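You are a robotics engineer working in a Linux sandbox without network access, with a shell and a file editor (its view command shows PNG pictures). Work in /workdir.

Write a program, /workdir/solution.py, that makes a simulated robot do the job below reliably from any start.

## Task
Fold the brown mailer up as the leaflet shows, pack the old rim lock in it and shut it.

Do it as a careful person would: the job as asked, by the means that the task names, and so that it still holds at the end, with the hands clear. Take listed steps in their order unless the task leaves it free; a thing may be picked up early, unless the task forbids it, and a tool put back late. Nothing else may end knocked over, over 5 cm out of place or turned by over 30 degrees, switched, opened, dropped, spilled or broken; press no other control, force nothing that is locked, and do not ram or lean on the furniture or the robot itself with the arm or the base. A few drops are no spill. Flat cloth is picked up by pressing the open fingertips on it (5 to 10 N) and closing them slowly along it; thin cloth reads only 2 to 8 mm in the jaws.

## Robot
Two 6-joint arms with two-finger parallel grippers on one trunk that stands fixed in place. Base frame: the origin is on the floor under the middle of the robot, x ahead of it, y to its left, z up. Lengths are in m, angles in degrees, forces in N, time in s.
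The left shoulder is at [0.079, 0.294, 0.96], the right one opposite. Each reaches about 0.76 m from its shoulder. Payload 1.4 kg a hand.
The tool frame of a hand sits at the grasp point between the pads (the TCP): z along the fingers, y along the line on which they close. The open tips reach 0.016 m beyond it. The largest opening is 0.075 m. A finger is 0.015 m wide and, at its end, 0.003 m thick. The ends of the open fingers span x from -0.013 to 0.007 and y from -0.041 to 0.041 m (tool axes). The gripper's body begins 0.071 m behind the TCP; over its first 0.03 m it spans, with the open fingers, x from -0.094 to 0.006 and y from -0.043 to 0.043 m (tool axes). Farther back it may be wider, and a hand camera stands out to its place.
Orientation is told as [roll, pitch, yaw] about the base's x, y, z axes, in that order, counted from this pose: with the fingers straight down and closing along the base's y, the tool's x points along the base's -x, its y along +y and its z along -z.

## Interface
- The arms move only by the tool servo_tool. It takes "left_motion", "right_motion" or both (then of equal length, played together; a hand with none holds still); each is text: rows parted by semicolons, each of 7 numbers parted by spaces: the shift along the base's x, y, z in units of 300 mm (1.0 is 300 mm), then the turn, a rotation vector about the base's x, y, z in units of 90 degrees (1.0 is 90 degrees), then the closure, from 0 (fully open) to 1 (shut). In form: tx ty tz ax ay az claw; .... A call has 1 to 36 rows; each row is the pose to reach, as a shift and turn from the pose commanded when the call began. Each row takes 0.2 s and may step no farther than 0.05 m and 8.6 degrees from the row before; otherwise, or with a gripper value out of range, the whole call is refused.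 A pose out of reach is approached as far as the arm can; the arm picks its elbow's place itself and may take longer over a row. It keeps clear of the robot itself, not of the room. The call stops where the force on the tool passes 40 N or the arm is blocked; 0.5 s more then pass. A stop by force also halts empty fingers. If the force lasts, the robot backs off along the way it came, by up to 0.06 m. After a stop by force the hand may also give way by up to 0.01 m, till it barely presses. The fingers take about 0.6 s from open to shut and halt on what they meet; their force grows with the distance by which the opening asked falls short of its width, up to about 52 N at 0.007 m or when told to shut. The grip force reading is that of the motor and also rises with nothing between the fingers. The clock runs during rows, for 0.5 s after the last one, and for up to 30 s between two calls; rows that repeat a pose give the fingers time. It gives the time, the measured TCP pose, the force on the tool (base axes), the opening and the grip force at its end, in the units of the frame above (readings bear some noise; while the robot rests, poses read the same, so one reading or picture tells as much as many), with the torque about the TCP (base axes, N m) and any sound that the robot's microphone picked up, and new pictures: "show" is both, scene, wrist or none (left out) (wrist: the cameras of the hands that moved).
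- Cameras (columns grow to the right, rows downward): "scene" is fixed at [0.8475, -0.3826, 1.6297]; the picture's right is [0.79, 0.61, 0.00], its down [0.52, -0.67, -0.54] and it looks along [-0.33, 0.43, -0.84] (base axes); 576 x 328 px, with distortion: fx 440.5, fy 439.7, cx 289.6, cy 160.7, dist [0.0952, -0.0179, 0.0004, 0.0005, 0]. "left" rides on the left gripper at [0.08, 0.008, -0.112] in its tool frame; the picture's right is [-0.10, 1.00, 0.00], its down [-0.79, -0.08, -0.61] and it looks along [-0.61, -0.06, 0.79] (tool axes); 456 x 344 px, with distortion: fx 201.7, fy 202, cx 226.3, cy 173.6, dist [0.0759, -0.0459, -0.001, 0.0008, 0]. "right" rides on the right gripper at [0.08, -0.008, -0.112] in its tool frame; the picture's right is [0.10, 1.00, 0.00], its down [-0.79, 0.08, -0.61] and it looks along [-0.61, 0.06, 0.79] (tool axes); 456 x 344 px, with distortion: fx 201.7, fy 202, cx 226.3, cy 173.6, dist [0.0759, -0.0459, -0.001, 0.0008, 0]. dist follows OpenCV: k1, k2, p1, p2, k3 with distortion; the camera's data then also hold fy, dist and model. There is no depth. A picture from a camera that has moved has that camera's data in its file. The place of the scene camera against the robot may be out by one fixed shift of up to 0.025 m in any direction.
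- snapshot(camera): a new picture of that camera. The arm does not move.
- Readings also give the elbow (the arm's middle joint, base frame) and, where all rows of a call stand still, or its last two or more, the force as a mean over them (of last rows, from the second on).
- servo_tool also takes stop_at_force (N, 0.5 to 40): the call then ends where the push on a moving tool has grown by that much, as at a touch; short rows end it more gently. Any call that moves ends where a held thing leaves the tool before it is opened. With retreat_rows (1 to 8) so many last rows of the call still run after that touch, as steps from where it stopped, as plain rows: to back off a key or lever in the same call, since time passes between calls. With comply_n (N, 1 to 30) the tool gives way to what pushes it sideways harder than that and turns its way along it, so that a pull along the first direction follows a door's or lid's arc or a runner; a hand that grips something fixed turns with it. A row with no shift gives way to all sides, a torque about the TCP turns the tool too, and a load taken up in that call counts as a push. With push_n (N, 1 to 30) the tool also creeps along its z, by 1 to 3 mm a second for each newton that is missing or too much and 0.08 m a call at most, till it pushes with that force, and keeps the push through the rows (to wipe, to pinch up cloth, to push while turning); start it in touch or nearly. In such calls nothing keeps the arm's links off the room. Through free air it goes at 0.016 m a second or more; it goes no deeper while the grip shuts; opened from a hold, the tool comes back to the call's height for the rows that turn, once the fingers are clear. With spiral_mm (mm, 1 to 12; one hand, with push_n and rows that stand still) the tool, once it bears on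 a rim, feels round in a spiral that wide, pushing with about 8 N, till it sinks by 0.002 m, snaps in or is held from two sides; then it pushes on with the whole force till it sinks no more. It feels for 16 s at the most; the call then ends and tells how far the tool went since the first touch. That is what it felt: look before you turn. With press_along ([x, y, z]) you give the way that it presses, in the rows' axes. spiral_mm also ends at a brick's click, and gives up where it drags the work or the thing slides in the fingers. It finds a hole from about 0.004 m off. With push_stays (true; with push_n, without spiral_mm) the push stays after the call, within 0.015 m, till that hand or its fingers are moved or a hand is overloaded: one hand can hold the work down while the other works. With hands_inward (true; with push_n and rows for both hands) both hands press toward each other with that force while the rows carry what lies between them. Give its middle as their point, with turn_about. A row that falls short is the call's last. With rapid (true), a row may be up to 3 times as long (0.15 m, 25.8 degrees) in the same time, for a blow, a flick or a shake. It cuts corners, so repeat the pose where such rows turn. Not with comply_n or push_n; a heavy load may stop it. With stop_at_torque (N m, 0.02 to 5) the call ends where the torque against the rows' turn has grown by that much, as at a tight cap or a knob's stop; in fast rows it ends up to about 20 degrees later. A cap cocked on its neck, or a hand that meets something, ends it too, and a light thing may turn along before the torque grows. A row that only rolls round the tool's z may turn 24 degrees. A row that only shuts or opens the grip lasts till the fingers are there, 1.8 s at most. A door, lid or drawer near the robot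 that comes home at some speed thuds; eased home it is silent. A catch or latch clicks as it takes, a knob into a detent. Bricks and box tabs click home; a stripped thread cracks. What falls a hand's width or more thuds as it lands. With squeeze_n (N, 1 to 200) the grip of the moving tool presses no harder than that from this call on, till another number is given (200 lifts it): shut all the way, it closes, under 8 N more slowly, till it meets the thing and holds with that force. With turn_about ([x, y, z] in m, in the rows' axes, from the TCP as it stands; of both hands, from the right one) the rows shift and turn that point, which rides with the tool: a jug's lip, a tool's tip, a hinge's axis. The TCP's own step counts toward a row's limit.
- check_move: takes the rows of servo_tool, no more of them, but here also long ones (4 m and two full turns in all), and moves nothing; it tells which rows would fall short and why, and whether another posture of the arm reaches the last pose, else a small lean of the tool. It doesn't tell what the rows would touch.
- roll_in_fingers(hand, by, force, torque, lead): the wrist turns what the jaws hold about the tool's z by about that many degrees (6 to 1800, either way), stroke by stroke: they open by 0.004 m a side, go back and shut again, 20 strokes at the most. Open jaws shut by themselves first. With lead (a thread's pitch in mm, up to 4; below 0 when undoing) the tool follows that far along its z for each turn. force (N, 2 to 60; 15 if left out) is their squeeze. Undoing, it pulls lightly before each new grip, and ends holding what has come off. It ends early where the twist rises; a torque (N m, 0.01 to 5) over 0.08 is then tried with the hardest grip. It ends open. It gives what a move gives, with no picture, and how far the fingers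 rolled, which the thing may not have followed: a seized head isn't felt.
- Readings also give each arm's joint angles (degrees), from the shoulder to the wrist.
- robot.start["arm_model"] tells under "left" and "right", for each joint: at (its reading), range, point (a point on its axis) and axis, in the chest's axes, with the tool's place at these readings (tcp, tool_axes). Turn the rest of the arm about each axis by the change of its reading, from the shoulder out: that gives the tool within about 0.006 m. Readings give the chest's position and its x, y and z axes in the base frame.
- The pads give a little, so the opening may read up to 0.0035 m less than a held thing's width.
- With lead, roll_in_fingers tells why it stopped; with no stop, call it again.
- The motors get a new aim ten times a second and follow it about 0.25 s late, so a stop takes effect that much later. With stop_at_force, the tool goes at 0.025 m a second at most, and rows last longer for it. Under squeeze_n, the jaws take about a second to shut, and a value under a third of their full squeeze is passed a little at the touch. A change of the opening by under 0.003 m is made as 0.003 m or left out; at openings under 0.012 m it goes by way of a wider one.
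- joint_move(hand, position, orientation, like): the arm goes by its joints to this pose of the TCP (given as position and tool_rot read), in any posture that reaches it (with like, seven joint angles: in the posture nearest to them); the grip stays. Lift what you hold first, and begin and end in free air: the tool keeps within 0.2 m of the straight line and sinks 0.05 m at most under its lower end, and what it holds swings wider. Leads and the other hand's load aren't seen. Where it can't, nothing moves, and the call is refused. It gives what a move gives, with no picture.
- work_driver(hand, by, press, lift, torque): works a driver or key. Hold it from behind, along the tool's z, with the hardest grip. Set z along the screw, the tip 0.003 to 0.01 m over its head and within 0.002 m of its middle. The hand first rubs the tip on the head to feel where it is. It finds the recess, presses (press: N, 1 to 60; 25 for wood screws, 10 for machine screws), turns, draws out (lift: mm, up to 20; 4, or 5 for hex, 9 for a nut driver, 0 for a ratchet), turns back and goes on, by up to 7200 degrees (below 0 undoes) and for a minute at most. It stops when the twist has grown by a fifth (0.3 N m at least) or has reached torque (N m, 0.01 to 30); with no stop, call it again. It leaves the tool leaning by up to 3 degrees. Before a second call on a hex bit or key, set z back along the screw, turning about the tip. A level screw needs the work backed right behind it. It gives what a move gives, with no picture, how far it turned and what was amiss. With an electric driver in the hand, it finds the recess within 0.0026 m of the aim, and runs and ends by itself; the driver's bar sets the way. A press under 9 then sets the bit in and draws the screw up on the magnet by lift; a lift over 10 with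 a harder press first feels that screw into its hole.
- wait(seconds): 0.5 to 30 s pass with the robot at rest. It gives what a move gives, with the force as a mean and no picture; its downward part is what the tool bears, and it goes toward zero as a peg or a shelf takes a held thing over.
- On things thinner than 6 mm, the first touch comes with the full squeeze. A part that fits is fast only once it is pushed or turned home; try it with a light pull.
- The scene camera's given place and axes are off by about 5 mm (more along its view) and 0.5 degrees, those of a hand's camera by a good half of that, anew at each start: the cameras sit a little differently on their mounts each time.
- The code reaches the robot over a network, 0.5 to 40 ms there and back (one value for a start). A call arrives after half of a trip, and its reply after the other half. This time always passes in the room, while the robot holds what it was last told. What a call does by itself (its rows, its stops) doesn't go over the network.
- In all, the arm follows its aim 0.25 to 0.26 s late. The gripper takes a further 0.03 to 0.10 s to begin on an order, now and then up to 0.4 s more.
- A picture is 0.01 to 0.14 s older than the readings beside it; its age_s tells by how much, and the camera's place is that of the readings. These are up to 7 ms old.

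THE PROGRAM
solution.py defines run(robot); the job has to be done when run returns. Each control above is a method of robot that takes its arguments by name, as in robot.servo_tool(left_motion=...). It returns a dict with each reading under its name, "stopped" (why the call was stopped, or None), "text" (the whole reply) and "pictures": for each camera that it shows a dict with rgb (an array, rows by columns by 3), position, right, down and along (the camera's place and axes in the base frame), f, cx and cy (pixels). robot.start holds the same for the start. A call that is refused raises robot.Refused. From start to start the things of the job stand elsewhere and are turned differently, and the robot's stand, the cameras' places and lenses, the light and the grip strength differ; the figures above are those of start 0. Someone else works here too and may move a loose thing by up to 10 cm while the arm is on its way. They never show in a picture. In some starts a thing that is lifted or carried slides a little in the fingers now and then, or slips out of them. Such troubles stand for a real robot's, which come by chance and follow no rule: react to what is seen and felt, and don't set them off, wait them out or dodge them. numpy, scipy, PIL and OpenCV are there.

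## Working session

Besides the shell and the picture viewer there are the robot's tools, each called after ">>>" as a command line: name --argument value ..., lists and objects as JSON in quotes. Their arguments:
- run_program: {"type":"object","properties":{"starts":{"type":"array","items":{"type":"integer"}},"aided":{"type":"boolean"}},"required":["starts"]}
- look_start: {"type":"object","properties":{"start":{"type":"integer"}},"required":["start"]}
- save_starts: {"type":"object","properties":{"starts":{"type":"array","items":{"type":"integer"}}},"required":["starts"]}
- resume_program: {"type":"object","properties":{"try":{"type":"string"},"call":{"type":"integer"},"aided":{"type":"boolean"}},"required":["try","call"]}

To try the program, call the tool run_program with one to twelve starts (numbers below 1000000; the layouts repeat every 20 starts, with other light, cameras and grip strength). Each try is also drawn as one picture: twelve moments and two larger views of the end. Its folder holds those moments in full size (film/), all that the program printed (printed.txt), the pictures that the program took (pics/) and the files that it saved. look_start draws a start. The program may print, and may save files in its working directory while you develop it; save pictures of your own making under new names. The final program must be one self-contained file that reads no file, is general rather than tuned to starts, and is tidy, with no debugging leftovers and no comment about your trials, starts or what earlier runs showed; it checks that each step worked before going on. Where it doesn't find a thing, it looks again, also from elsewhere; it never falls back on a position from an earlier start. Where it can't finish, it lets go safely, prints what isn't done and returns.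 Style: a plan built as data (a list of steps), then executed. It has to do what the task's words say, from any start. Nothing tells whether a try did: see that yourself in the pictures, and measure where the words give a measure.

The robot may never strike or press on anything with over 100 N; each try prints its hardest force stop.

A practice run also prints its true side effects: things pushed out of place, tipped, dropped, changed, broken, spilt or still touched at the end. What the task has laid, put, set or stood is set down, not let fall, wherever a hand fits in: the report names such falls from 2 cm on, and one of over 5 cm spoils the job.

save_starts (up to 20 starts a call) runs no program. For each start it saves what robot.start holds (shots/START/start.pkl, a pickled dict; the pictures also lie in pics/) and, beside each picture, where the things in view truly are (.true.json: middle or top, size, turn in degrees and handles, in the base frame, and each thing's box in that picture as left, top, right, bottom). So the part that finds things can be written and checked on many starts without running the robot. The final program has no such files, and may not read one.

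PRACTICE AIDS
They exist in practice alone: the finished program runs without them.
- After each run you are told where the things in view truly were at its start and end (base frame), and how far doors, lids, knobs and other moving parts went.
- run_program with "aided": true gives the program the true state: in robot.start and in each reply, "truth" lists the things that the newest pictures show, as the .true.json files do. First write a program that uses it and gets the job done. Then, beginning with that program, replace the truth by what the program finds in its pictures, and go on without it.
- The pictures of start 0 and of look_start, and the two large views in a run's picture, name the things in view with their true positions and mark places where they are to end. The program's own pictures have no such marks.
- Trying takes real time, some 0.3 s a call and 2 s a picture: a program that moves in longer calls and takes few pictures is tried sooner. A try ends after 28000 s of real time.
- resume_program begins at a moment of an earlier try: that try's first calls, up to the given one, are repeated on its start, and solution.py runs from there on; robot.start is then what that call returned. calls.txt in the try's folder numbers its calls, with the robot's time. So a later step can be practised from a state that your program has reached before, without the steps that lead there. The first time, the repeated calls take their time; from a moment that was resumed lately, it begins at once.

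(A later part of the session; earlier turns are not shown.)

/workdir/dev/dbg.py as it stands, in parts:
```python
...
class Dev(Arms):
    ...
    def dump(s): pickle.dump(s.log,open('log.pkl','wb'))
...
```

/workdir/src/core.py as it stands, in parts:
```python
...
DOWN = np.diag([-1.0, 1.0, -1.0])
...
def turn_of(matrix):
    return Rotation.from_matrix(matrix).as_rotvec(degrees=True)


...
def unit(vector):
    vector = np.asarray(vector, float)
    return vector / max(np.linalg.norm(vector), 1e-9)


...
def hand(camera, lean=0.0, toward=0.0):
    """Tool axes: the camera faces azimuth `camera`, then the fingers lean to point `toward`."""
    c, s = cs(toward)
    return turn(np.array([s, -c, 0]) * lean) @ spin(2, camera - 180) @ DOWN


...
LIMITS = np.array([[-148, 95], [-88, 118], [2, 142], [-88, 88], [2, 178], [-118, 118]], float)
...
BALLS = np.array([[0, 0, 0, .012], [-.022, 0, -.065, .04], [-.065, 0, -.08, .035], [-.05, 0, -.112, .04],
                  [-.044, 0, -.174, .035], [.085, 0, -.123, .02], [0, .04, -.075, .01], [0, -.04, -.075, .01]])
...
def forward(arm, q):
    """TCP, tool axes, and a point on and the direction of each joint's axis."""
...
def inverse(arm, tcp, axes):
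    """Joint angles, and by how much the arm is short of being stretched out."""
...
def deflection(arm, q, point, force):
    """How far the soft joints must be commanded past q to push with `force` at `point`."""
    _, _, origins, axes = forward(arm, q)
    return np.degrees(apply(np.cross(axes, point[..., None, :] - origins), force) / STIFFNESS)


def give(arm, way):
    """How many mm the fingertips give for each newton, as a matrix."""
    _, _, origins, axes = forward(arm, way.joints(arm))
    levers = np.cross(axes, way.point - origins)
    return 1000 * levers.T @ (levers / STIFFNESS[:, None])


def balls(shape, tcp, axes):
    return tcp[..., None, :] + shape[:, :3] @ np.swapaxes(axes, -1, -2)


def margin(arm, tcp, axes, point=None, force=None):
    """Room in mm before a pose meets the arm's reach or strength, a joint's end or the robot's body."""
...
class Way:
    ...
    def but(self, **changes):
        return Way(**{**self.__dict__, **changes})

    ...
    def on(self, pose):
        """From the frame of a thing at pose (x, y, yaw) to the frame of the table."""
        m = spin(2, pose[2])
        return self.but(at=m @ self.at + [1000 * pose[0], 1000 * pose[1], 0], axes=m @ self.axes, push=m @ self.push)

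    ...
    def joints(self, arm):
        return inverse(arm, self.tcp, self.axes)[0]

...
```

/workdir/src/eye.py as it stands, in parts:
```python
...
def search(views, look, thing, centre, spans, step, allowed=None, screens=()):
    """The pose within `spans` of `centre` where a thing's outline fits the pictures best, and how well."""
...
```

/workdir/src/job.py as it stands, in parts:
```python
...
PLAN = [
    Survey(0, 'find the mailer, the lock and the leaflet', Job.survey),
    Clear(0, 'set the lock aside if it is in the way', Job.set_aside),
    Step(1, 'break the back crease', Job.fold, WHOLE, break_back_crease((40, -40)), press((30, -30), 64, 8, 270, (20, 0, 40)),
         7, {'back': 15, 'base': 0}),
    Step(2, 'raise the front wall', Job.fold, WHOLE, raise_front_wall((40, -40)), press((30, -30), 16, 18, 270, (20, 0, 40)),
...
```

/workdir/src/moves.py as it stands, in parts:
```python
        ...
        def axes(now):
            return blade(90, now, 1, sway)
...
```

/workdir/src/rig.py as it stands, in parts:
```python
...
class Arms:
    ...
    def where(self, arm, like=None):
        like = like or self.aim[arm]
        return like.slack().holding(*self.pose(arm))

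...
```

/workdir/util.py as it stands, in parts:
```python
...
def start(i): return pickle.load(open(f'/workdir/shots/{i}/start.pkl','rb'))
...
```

```bash
cd /workdir && cat src/plan.py | sed -n 150,290p; cat > /tmp/a.py <<'E'
from lib import *
st=PLAN[4]; print(st.name)
for pose,i in (((.368,-.096,-32),18),((.31,-.09,-27),12),((.31,-.09,-27),0)):
    o=st.work[i]; w=[w for w in o.ways if w.stay][0].on(pose)
    for F in (5,21,28):
        ww=w.but(push=unit(w.push)*F); q=ww.joints('left'); b=deflection('left',q,ww.point,ww.push)
        print(i,F,b,round(1000*math.dist(forward('left',q+b)[0],ww.tcp)),end=' | ')
    print(np.linalg.solve(give('left',w)+np.eye(3),unit(w.push)*10))
E
python /tmp/a.py 2>&1 || (cp /tmp/a.py a_.py && python a_.py)
```

```text
        led = route[0] + (route - route[0]) / grasp.follows
        tips = [options[0].ways[-1].point for options in grasp.hands.values()]
        slip = 1000 * np.linalg.norm(placed(tips, led) - placed(tips, route), axis=-1).max(-1)
        holds = [[(option, margins) for option, margins in zip(options, self.holds(arm, options, led))]
                 for arm, options in grasp.hands.items()]
        ranked = []
        for options, margins in (zip(*choice) for choice in itertools.product(*holds)):
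            least = np.where(slip < 36, np.min(margins, 0), -99)
            if len(options) > 1 and least[0] > -5:
                ends = (stack(option.ways[::3], led) for option in options)
                least = np.minimum(least, arms_apart(*ends).min(-1))
            least = np.minimum.accumulate(np.minimum(least, AMPLE))
            ranked.append((5 * (least > 0).sum() + least.mean() - sum(option.cost for option in options), options, least))
        _, options, least = max(ranked, key=lambda entry: entry[0])
        last = max((least > -3).sum() - 1, 1)
        return dict(zip(grasp.hands, options)), led[last:0:-2][::-1], route[last]

    def margins(self, arm, options, poses):
        near = np.hypot(poses[:, 0] - 0.06, poses[:, 1] - 0.3 * SIDE[arm]) < 0.8
        margins = np.full((len(options), len(poses)), -99.0)
        if near.any():
            margins[:, near] = [np.minimum(room(arm, option.keys + option.below, poses[near], self.blocks),
                                           self.off_edge(option.below, poses[near])) for option in options]
        return margins

    def off_edge(self, ways, poses):
        """Room in mm between the table's edge and fingers that reach below the table top."""
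        if not ways:
            return np.inf
        at = placed(balls(HULL[:2], *stack(ways)).reshape(-1, 3), poses)
        out = -self.inside(at)
        return (np.hypot(np.maximum(out, 0), 1000 * np.maximum(at[..., 2] - TABLE, 0)) - np.tile((15, 20), len(ways))).min(-1)

    def holds(self, arm, options, poses):
        """Like `margins`, but fingers that press down must also be over the table."""
        ends = [option.ways[-1] for option in options]
        over = self.inside(placed([way.point for way in ends], poses)).T
        return np.minimum(self.margins(arm, options, poses), over - [[way.gap / 2 if way.push[2] else -99] for way in ends])

    def rank(self, work, hold, poses):
        """For each pose the best (score, margin, working arm, its option, the other arm's option if it holds)."""
        best = np.full((len(poses), 5), -999.0)
        clear = np.array([[apart(stack(a.keys), stack(b.ways[-1:])).min() + 5 for b in hold] or [AMPLE] for a in work])
        cost = np.add.outer([a.cost for a in work], [b.cost for b in hold] or [0])
        for side, arm in enumerate(SIDE):
            one = self.margins(arm, work, poses)
            two = self.holds(OTHER[arm], hold, poses) if hold else [AMPLE]
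            for i, j in itertools.product(range(len(work)), range(len(two))):
                least = np.minimum(np.minimum(one[i], two[j]), min(clear[i, j], AMPLE))
                some = np.flatnonzero((least - cost[i, j] > best[:, 0]) & (least > -5))
                least = least[some]
                if hold and len(some):
                    ends = stack(work[i].keys[::2], poses[some]), stack(hold[j].ways[-1:], poses[some])
                    least = np.minimum(least, arms_apart(*ends[::SIDE[arm]]).min(-1) + 5)
                best[some] = bettered(best[some], least - cost[i, j], least, side, i, j)
        return best

    def rank_transfer(self, takes, source, puts, poses, card):
        """Like `rank`, for one hand that takes a thing at `source` and puts it down, held alike, in the mailer."""
        best = np.full((len(poses), 5), -999.0)
        for (side, arm), (j, take) in itertools.product(enumerate(SIDE), enumerate(takes)):
            reach = min(room(arm, take.ways, source, self.blocks)[0], AMPLE)
            if reach > -5:
                clear = np.minimum(spare(arm, [way.on(source) for way in take.ways[::2]], poses, card), reach)
                for i in (j, j ^ 1):
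                    least = np.minimum(room(arm, puts[i].ways, poses, self.blocks), clear)
                    best = bettered(best, least - take.cost, least, side, i, j)
        return best

    def rank_drag(self, options, source, goal, poses, card):
        """Like `rank`, for one hand that drags a thing from `source` to `goal`, clear of the mailer."""
        best, ends = np.full((len(poses), 5), -999.0), np.array([source, source + LEG * unit(goal - source)])
        reach = np.array([self.margins(arm, options, ends).min(-1) for arm in SIDE])
        for side, i in np.argwhere(reach >= min(reach.max() - 3, AMPLE)):
            ways = [options[i].ways[2].on(pose) for pose in np.linspace(source, goal, 3)]
            least = spare(list(SIDE)[side], ways, poses, card) + min(reach[side, i] + 10, 0) * 99
            best = bettered(best, least - options[i].cost, least, side, i, 0)
        return best

    def aside(self, grasps, source, poses, card):
        """The arm, the grasp and the pose with which a thing is put well away from where it lies and from the mailer."""
        spots, best = poses * (1, 1, 0) + (0, 0, TABLE), (0, None, None, None)
        gaps = [block.distance(spots) for block in self.blocks] + [self.inside(spots) / 1000, poses[:, 0] - 0.2]
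        gaps += [cKDTree(card).query(spots)[0], np.linalg.norm((poses - source)[:, :2], axis=1)]
        for arm in SIDE if len(poses) else ():
            reach = np.minimum(self.margins(arm, grasps, poses), self.margins(arm, grasps, source[None]))
            score = np.where(reach > 0, 1000 * np.min(gaps, 0) - 90 + np.minimum(reach, AMPLE), 0)
            k, index = np.unravel_index(score.argmax(), score.shape)
            best = max(best, (score.max(), arm, grasps[k], poses[index]), key=lambda entry: entry[0])
        return best[1:]

    def clearance(self, arm, q, other, card):
        """Room in mm round an arm with joint angles q, given the other hand's pose and points on the mailer."""
        tcp, axes = forward(arm, q)[:2]
        at, radii = np.concatenate([limbs(arm, tcp, axes), balls(JAWS, tcp, axes)], -2), np.append(RADII, JAWS[:, 3])
        gaps = [block.distance(at) for block in self.blocks]
        gaps += [np.where(self.inside(at) > -60, at[..., 2] - TABLE, 1), card.query(at, distance_upper_bound=0.2)[0] - 0.005]
        return np.minimum.reduce([1000 * (np.min(gaps, 0) - radii).min(-1), 3 * margin(arm, tcp, axes) + 6,
                                  arms_apart(*((tcp, axes), other)[::SIDE[arm]]) - 25])

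    def route(self, arm, a, b, other, card):
        """Joint angles along a free way from a to b, and the least room on it."""
        card, random, t = cKDTree(card), np.random.default_rng(0), np.linspace(0, 1, 25)[:, None]
        shapes = np.stack([3 * t * (1 - t) ** 2, 3 * t * t * (1 - t)])
        allowance = np.maximum(35 - self.clearance(arm, np.array([a, b]), other, card), 0) * np.hstack([1 - t, t]) ** 6
        bends, best = np.zeros((1, 2, 1, 6)), (-np.inf,)
        for scatter in (30, 30, 20, 12, 6, 0):
            paths = a + (b - a) * t + (bends * shapes).sum(1)
            least = np.minimum(self.clearance(arm, paths, other, card) + allowance.sum(1), 30).min(-1)
            score = least - np.abs(np.diff(paths, axis=1)).sum((1, 2)) / 40
            k = score.argmax()
            best = max(best, (score[k], least[k], paths[k], bends[k]), key=lambda entry: entry[0])
            if best[1] >= 30 and not best[3].any():
                break
            bends = best[3] + random.normal(0, scatter, (120, 2, 1, 6))
        touch = arms_apart(*(forward(arm, best[2][6:])[:2], other)[::SIDE[arm]]).min()
        return best[2], min(best[1], 3 * touch + 12)

    def perches(self, arm, target, others, card, scene):
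        """Joint angles with which the hand's camera sees a point, and how well each keeps out of the way."""
        axes, far = np.repeat(GAZES, 3, 0), np.tile([[0.31], [0.38], [0.45]], (len(GAZES), 1))
        tcp = target - far * (axes @ SIGHT) - axes @ LENS
        some = (margin(arm, tcp, axes) > 12) & ((axes @ SIGHT)[:, 2] < -0.55)
        tcp, axes, tall, card = tcp[some], axes[some], card[card[:, 2] > target[2] + 0.04], cKDTree(card)
        q, lens = inverse(arm, tcp, axes)[0], (tcp + axes @ LENS)[:, None]
        least = np.min([self.clearance(arm, q, other, card) for other in zip(*others)], 0)
        sight = off_line(limbs(OTHER[arm], others[0][0], others[1][0]), lens, target).min(-1, initial=0.15)
        shade = off_line(limbs(arm, tcp, axes), scene, target).min(-1, initial=0.17)
        screen = off_line(tall, lens, target).min(-1, initial=0.05) * (target[2] == TABLE)
        score = 3 * np.minimum(least - 35, 0) + 200 * (sight + shade + 4 * screen) - np.maximum(q[:, 0] - 45, 0) / 2
        return q[least > 5], score[least > 5]
raise the back wall
18 5 [ 0.4  1.5  0.8  0.4  1.5 -0.4] 20 | 18 21 [ 1.6  6.3  3.2  1.5  6.2 -1.5] 84 | 18 28 [ 2.1  8.4  4.3  2.   8.3 -2. ] 111 | [-0.1 -1.5 -2.8]
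12 5 [ 0.3  1.3  0.6  1.1  2.5 -0.7] 20 | 12 21 [ 1.3  5.5  2.7  4.4 10.7 -2.8] 86 | 12 28 [ 1.8  7.4  3.6  5.9 14.2 -3.7] 114 | [-0.2 -2.3 -3. ]
0 5 [ 0.4  1.5  0.8  0.9  2.6 -0.7] 24 | 0 21 [ 1.6  6.3  3.2  3.9 10.8 -2.8] 99 | 0 28 [ 2.1  8.5  4.2  5.2 14.4 -3.7] 131 | [-0.  -1.9 -2.5]
```

```bash
cd /workdir && cat > a_.py <<'E'
from lib import *
np.set_printoptions(precision=0)
q=np.array([42.5,15,134,36,81,-110.]); tcp,axes,o,d=forward('right',q)
print(tcp*1000,axes.round(2).tolist(),margin('right',tcp,axes)); print(np.c_[balls(BALLS,tcp,axes)*1000,BALLS[:,3]*1000]); print(o*1000)
E
python a_.py; grep -h "meet the robot" runs/0[678]*/out.txt | cut -c1-170 | awk '{k=$(NF-6) $(NF-5) $(NF-13); if(!(k in s)){s[k]=1; print}}' | head -20; grep -n "32[123]" runs/081_start24/calls.txt | cut -c1-200 | head
```

```text
[ 262. -136.  791.] [[0.87, -0.47, -0.17], [-0.46, -0.88, 0.06], [-0.18, 0.03, -0.98]] 17.629154722073746
[[ 262. -136.  791.   12.]
 [ 254. -129.  859.   40.]
 [ 219. -110.  881.   35.]
 [ 237. -119.  910.   40.]
 [ 253. -125.  970.   35.]
 [ 356. -182.  897.   20.]
 [ 256. -175.  866.   10.]
 [ 293. -105.  863.   10.]]
[[  60. -300.  960.]
 [  75. -286.  960.]
 [ 125. -240. 1215.]
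 [ 256. -120. 1036.]
 [ 251. -125.  962.]
 [ 251. -125.  962.]]
    400 left hand out of reach, approached as far as the arm can: row 2 (row 2: the arm would meet the robot's body; short by 0.009 m and 
    10 right : row 22 (row 22: the arm would meet the robot's body; short by 0.007 m and 8.0 degr (39 -38 0 131 68 94 96) (97 -15 0 122 54 100 17)
    29 left : row 34 (row 34: the arm would meet the robot's body; short by 0.017 m and 8.0 degre (122 -25 0 104 56 142 -43) (55 41 0 50 82 76 56)
    42 left : row 33 (row 33: the arm would meet the robot's body; short by 0.004 m and 3.0 degre (95 12 0 114 77 121 -84) (43 32 0 75 66 61 -106)
    53 left : row 1 (row 1: the arm would meet the robot's body; short by 0.044 m and 4.0 degrees (95 12 0 114 77 122 -84) (41 35 0 52 88 61 -109)
    71 left : row 5 (row 5: the arm would meet the robot's body; short by 0.008 m and 4.0 degrees (102 -19 0 112 78 119 -65) (55 29 0 56 83 81 -95)
    91 left : row 20 (row 20: the arm would meet the robot's body; short by 0.025 m and 4.0 degre (107 -28 0 102 48 129 43) (56 41 0 51 82 76 56)
    294 right : row 4 (row 4: the arm would meet the robot's body; short by 0.021 m and 0.0 degree (8 -10 0 121 60 45 14) (44 16 0 132 34 78 -100)
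    322 right : row 3 (row 3: the arm would meet the robot's body; short by 0.006 m and 0.0 degree (11 -11 0 122 59 46 13) (43 15 0 134 36 81 -110)
    341 right : row 3 (row 3: the arm would meet the robot's body; short by 0.004 m and 0.0 degree (11 -10 0 122 58 46 13) (42 15 0 134 36 81 -110)
214:214 323.2 s servo_tool
215:215 323.2 s snapshot
216:216 323.2 s snapshot
217:217 323.3 s snapshot
321:321 495.3 s snapshot
322:322 497.8 s servo_tool
323:323 498.5 s servo_tool
```

```bash
cd /workdir && cat src/core.py > solution.py && cat >> solution.py <<'E'
import pickle
def run(robot):
    rng=np.random.default_rng(1); arm='right'; res=[]
    p0=np.array(robot.start[arm+'_position']); m0=Rotation.from_euler('xyz',robot.start[arm+'_tool_rot'],degrees=True).as_matrix()@DOWN
    while len(res)<260:
        ax=hand(rng.uniform(0,360),rng.uniform(0,50),rng.uniform(0,360)); y=rng.uniform(-.3,.12); z=rng.choice([.755,.76,.77,.8])
        a=np.array([.36,y,z]); b=np.array([.1,y,z]); hi=np.array([.36,y,.9])
        xs=np.linspace(a,b,53); ms=margin(arm,xs,np.repeat(ax[None],53,0)); k=np.argmax(ms<0)
        if ms[0]<10 or margin(arm,hi,ax)<5 or k==0: continue
        q,slack=inverse(arm,xs[min(k+4,52)],ax)
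        if np.minimum(q-LIMITS[:,0],LIMITS[:,1]-q).min()<2: continue
        b=xs[min(k+8,52)]
        rows=[(*(p-p0)/.3,*turn_of(ax@m0.T)/90,0) for p in (hi,a,b)]
        try: r=robot.check_move(right_motion=';'.join(' '.join('%.5f'%x for x in row) for row in rows))
        except robot.Refused as e: print('ref',e); continue
        res.append((ax,a,b,r['text']))
        if len(res)<4: print(r['text'][:400])
    pickle.dump(res,open('res.pkl','wb'))
E
```

```text
(no output)
```

>>> run_program --starts '[4]' --aided true

```text
start 4: the program ran to its end; ended at 2 s after 260 calls; force stops 0; side effects: none; picture: runs/082_start4/film.png
truly, at the start (base frame, m): brown mailer middle [0.292, 0.089, 0.741], turned -10.0 degrees; old rim lock middle [0.548, -0.125, 0.75], turned 168.0 degrees; brown mailer inside top [0.292, 0.093, 0.743], turned -10.0 degrees; brown mailer lid middle [0.316, 0.232, 0.741], turned to -0.0 degrees (shut 90.0, open 0.0); brown mailer back wall middle [0.304, 0.162, 0.741], turned to -0.0 degrees (shut 90.0, open 0.0); brown mailer tuck flap middle [0.328, 0.3, 0.741], turned to -0.0 degrees (shut 90.0, open 0.0); brown mailer right lid wing middle [0.409, 0.217, 0.741], turned to 0.0 degrees (shut 90.0, open 0.0); brown mailer left lid wing middle [0.224, 0.249, 0.741], turned to 0.0 degrees (shut 90.0, open 0.0); brown mailer right back ear middle [0.408, 0.142, 0.741], turned to 0.0 degrees (shut 90.0, open 0.0); brown mailer left back ear middle [0.199, 0.178, 0.741], turned to 0.0 degrees (shut 90.0, open 0.0); brown mailer right outer wall middle [0.402, 0.07, 0.741], turned to -0.0 degrees (shut 90.0, open 0.0); brown mailer left outer wall middle [0.181, 0.108, 0.741], turned to -0.0 degrees (shut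 90.0, open 0.0); brown mailer right wall top middle [0.429, 0.065, 0.741], turned to 0.0 degrees (shut 90.0, open 0.0); brown mailer left wall top middle [0.154, 0.113, 0.741], turned to -0.0 degrees (shut 90.0, open 0.0); brown mailer right inner wall middle [0.455, 0.061, 0.741], turned to 0.0 degrees (shut 90.0, open 0.0); brown mailer front wall middle [0.279, 0.017, 0.741], turned to 0.0 degrees (shut 90.0, open 0.0)
truly, at the end (base frame, m): brown mailer middle [0.292, 0.089, 0.741], turned -10.0 degrees; old rim lock middle [0.548, -0.125, 0.75], turned 168.0 degrees; brown mailer inside top [0.292, 0.093, 0.743], turned -10.0 degrees; brown mailer lid middle [0.316, 0.232, 0.741], turned to -0.0 degrees (shut 90.0, open 0.0); brown mailer back wall middle [0.304, 0.162, 0.741], turned to -0.0 degrees (shut 90.0, open 0.0); brown mailer tuck flap middle [0.328, 0.3, 0.741], turned to -0.0 degrees (shut 90.0, open 0.0); brown mailer right lid wing middle [0.409, 0.217, 0.741], turned to 0.0 degrees (shut 90.0, open 0.0); brown mailer left lid wing middle [0.224, 0.249, 0.741], turned to 0.0 degrees (shut 90.0, open 0.0); brown mailer right back ear middle [0.408, 0.142, 0.741], turned to 0.0 degrees (shut 90.0, open 0.0); brown mailer left back ear middle [0.199, 0.178, 0.741], turned to 0.0 degrees (shut 90.0, open 0.0); brown mailer right outer wall middle [0.402, 0.07, 0.741], turned to -0.0 degrees (shut 90.0, open 0.0); brown mailer left outer wall middle [0.181, 0.108, 0.741], turned to -0.0 degrees (shut 90.0, open 0.0); brown mailer right wall top middle [0.429, 0.065, 0.741], turned to 0.0 degrees (shut 90.0, open 0.0); brown mailer left wall top middle [0.154, 0.113, 0.741], turned to -0.0 degrees (shut 90.0, open 0.0); brown mailer right inner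 wall middle [0.455, 0.061, 0.741], turned to 0.0 degrees (shut 90.0, open 0.0); brown mailer front wall middle [0.279, 0.017, 0.741], turned to 0.0 degrees (shut 90.0, open 0.0)
truly, parts that move: brown mailer lid turns from 90 (shut) to 0 (open) degrees: -0 at the start, -0 to -0 on the way, -0 at the end; brown mailer back wall turns from 90 (shut) to 0 (open) degrees: -0 at the start, -0 to -0 on the way, -0 at the end; brown mailer tuck flap turns from 90 (shut) to 0 (open) degrees: -0 at the start, -0 to -0 on the way, -0 at the end; brown mailer right lid wing turns from 90 (shut) to 0 (open) degrees: 0 at the start, 0 to 0 on the way, 0 at the end; brown mailer left lid wing turns from 90 (shut) to 0 (open) degrees: 0 at the start, 0 to 0 on the way, 0 at the end; brown mailer right back ear turns from 90 (shut) to 0 (open) degrees: 0 at the start, 0 to 0 on the way, 0 at the end; brown mailer left back ear turns from 90 (shut) to 0 (open) degrees: 0 at the start, 0 to 0 on the way, 0 at the end; brown mailer right outer wall turns from 90 (shut) to 0 (open) degrees: -0 at the start, -0 to -0 on the way, -0 at the end
right hand would fall short: row 3 (row 3: the arm would meet the robot's body; short by 0.028 m and 0.0 degrees; no clear posture reaches the last pose from here; it does with the tool turned by [13.0, -1.0, 7.0] degrees about the base axes)
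right hand would fall short: row 3 (row 3: the arm would meet the robot's body; short by 0.069 m and 0.0 degrees; no clear posture reaches the last pose from here)
every row is in reach
```

```bash
cd /workdir && cat > a_.py <<'E'
from lib import *
res=pickle.load(open('runs/082_start4/res.pkl','rb')); D=[]
for ax,a,b,t in res:
    m=re.search(r"row 3 \(row 3: the arm would meet the robot's body; short by ([\d.]+)",t)
    if m and 'row 1' not in t and 'row 2' not in t: D.append((b+[float(m[1]),0,0],ax,1))
    elif 'every row' in t: D.append((b,ax,0))
tcp=np.array([d[0] for d in D]); ax=np.array([d[1] for d in D]); hit=np.array([d[2] for d in D])>0
pickle.dump((tcp,ax,hit),open('/tmp/body.pkl','wb'))
def pl(B):
    at=balls(B,tcp,ax); dx,dz=at[...,0]-.153,np.maximum(at[...,2]-.855,.805-at[...,2])
    return 1000*(np.hypot(np.maximum(dx,0),np.maximum(dz,0))+np.minimum(np.maximum(dx,dz),0)-B[:,3]-.018)
m=pl(BALLS); print(len(D),hit.sum(),np.percentile(m.min(1)[hit],[0,5,25,50,75,90,95,99,100]))
for k in np.argsort(-m.min(1)*hit)[:14]: print((tcp[k]*1000).round(),m[k].min().round(),m[k].argmin(),'edge in tool',(ax[k].T@(np.array([.153,tcp[k][1],.855])-tcp[k])*1000).round(), 'ydir',ax[k][1].round(2), inverse('right',tcp[k],ax[k])[0].round())
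E
python a_.py
```

```text
234 199 [-25.3 -17.7 -11.6  -4.4   7.9  21.8  25.7  28.1  29.8]
[248. -93. 760.] 30.0 2 edge in tool [-33. 106. -76.] ydir [-0.9 -0.4 -0.1] [ 54.  36. 113.  43.  87. -60.]
[ 267. -115.  755.] 28.0 2 edge in tool [-76.  94. -92.] ydir [-0.8 -0.6  0.1] [ 47.  25. 131.  24.  85. -79.]
[269. -13. 800.] 28.0 2 edge in tool [-73.  91. -53.] ydir [-0.8 -0.6 -0. ] [ 60.  33. 105.  43.  89. -69.]
[269.  53. 770.] 28.0 2 edge in tool [-104.   70.  -70.] ydir [-0.7 -0.5  0.5] [ 58.  31. 121.   4.  73. -65.]
[262.  13. 770.] 27.0 2 edge in tool [-62.  89. -86.] ydir [-0.9 -0.4  0.2] [ 60.  32. 115.  20.  85. -53.]
[ 240. -110.  770.] 27.0 2 edge in tool [-21.  93. -76.] ydir [-1.  -0.2 -0. ] [ 52.  26. 126.  32.  86. -52.]
[266.  33. 755.] 27.0 2 edge in tool [-102.   75.  -82.] ydir [-0.7 -0.7  0.3] [ 58.  37. 110.  24.  76. -73.]
[247. -40. 770.] 26.0 2 edge in tool [-28.  93. -82.] ydir [-1.  -0.3  0. ] [ 59.  33. 114.  33.  87. -47.]
[270. -25. 770.] 26.0 2 edge in tool [-83.  91. -76.] ydir [-0.7 -0.7 -0. ] [ 58.  36. 108.  39.  86. -75.]
[ 271. -163.  800.] 26.0 2 edge in tool [-49. 105. -60.] ydir [-0.8 -0.5 -0.3] [ 51.  22. 128.  40. 102. -71.]
[265. -30. 760.] 26.0 3 edge in tool [ -28.  104. -100.] ydir [-0.9 -0.4 -0.2] [ 63.  44. 100.  44.  98. -52.]
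[250. -85. 760.] 25.0 2 edge in tool [-25.  92. -97.] ydir [-1.  -0.3  0. ] [ 56.  29. 125.  26.  91. -50.]
[226. -99. 755.] 25.0 6 edge in tool [-34.  90. -78.] ydir [-1.  -0.2  0.2] [ 48.  27. 128.  27.  73. -54.]
[ 269. -181.  800.] 24.0 2 edge in tool [-41. 112. -47.] ydir [-0.7 -0.5 -0.6] [ 53.  37. 117.  56. 111. -67.]
```

```bash
cd /workdir && cat > a_.py <<'E'
from lib import *
from scipy.optimize import least_squares
tcp,ax,hit=pickle.load(open('/tmp/body.pkl','rb'))
def pl(B):
    at=balls(B,tcp,ax); dx,dz=at[...,0]-.153,np.maximum(at[...,2]-.855,.805-at[...,2])
    return 1000*(np.hypot(np.maximum(dx,0),np.maximum(dz,0))+np.minimum(np.maximum(dx,dz),0)-B[:,3]-.018)
m=pl(BALLS).min(1); sg=np.sign(ax[:,0,1]); big=abs(ax[:,0,1])>.5
for s in (1,-1): k=hit&big&(sg==s); print(s,k.sum(),np.percentile(m[k],[0,25,50,75,100]))
k=hit&~big; print(k.sum(),np.percentile(m[k],[0,25,50,75,100])); print('free',np.percentile(m[~hit],[0,25,50,75,100]))
for s in (0,1):
  def mk(p):
    p=p.reshape(-1,4)/1000
    return np.vstack([BALLS[:6],p]+([p*[1,-1,1,1]] if s else [BALLS[6:]]))
  def f(p):
    m=pl(mk(p)).min(1); return np.where(hit,np.where(m>0,3*m,m*.5),np.minimum(m,0)*.5)
  r=least_squares(f,[-25,50,-62,18,-68,50,-65,18]); print(r.x,np.percentile(pl(mk(r.x)).min(1)[hit],[0,5,25,50,75,90,95,99,100]))
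E
python a_.py
```

```text
1 28 [-15.2  -7.3  -3.9  -0.1  10.1]
-1 101 [-25.3  -8.2   7.   19.6  29.8]
70 [-19.6 -13.6 -10.3  -7.3  13.9]
free [-18.1 -14.8 -11.1  -6.5  -0.1]
[  2.   54.5 -53.3   3.7 -78.   44.8 -68.6  18. ] [-25.3 -17.7 -11.6  -6.1  -2.9   0.1   0.9   9.   10.1]
[ -4.4  49.7 -57.4  10.8 -78.   44.8 -68.6  18. ] [-25.3 -17.7 -11.5  -6.4  -3.2  -0.4   0.4   0.9   1.2]
```

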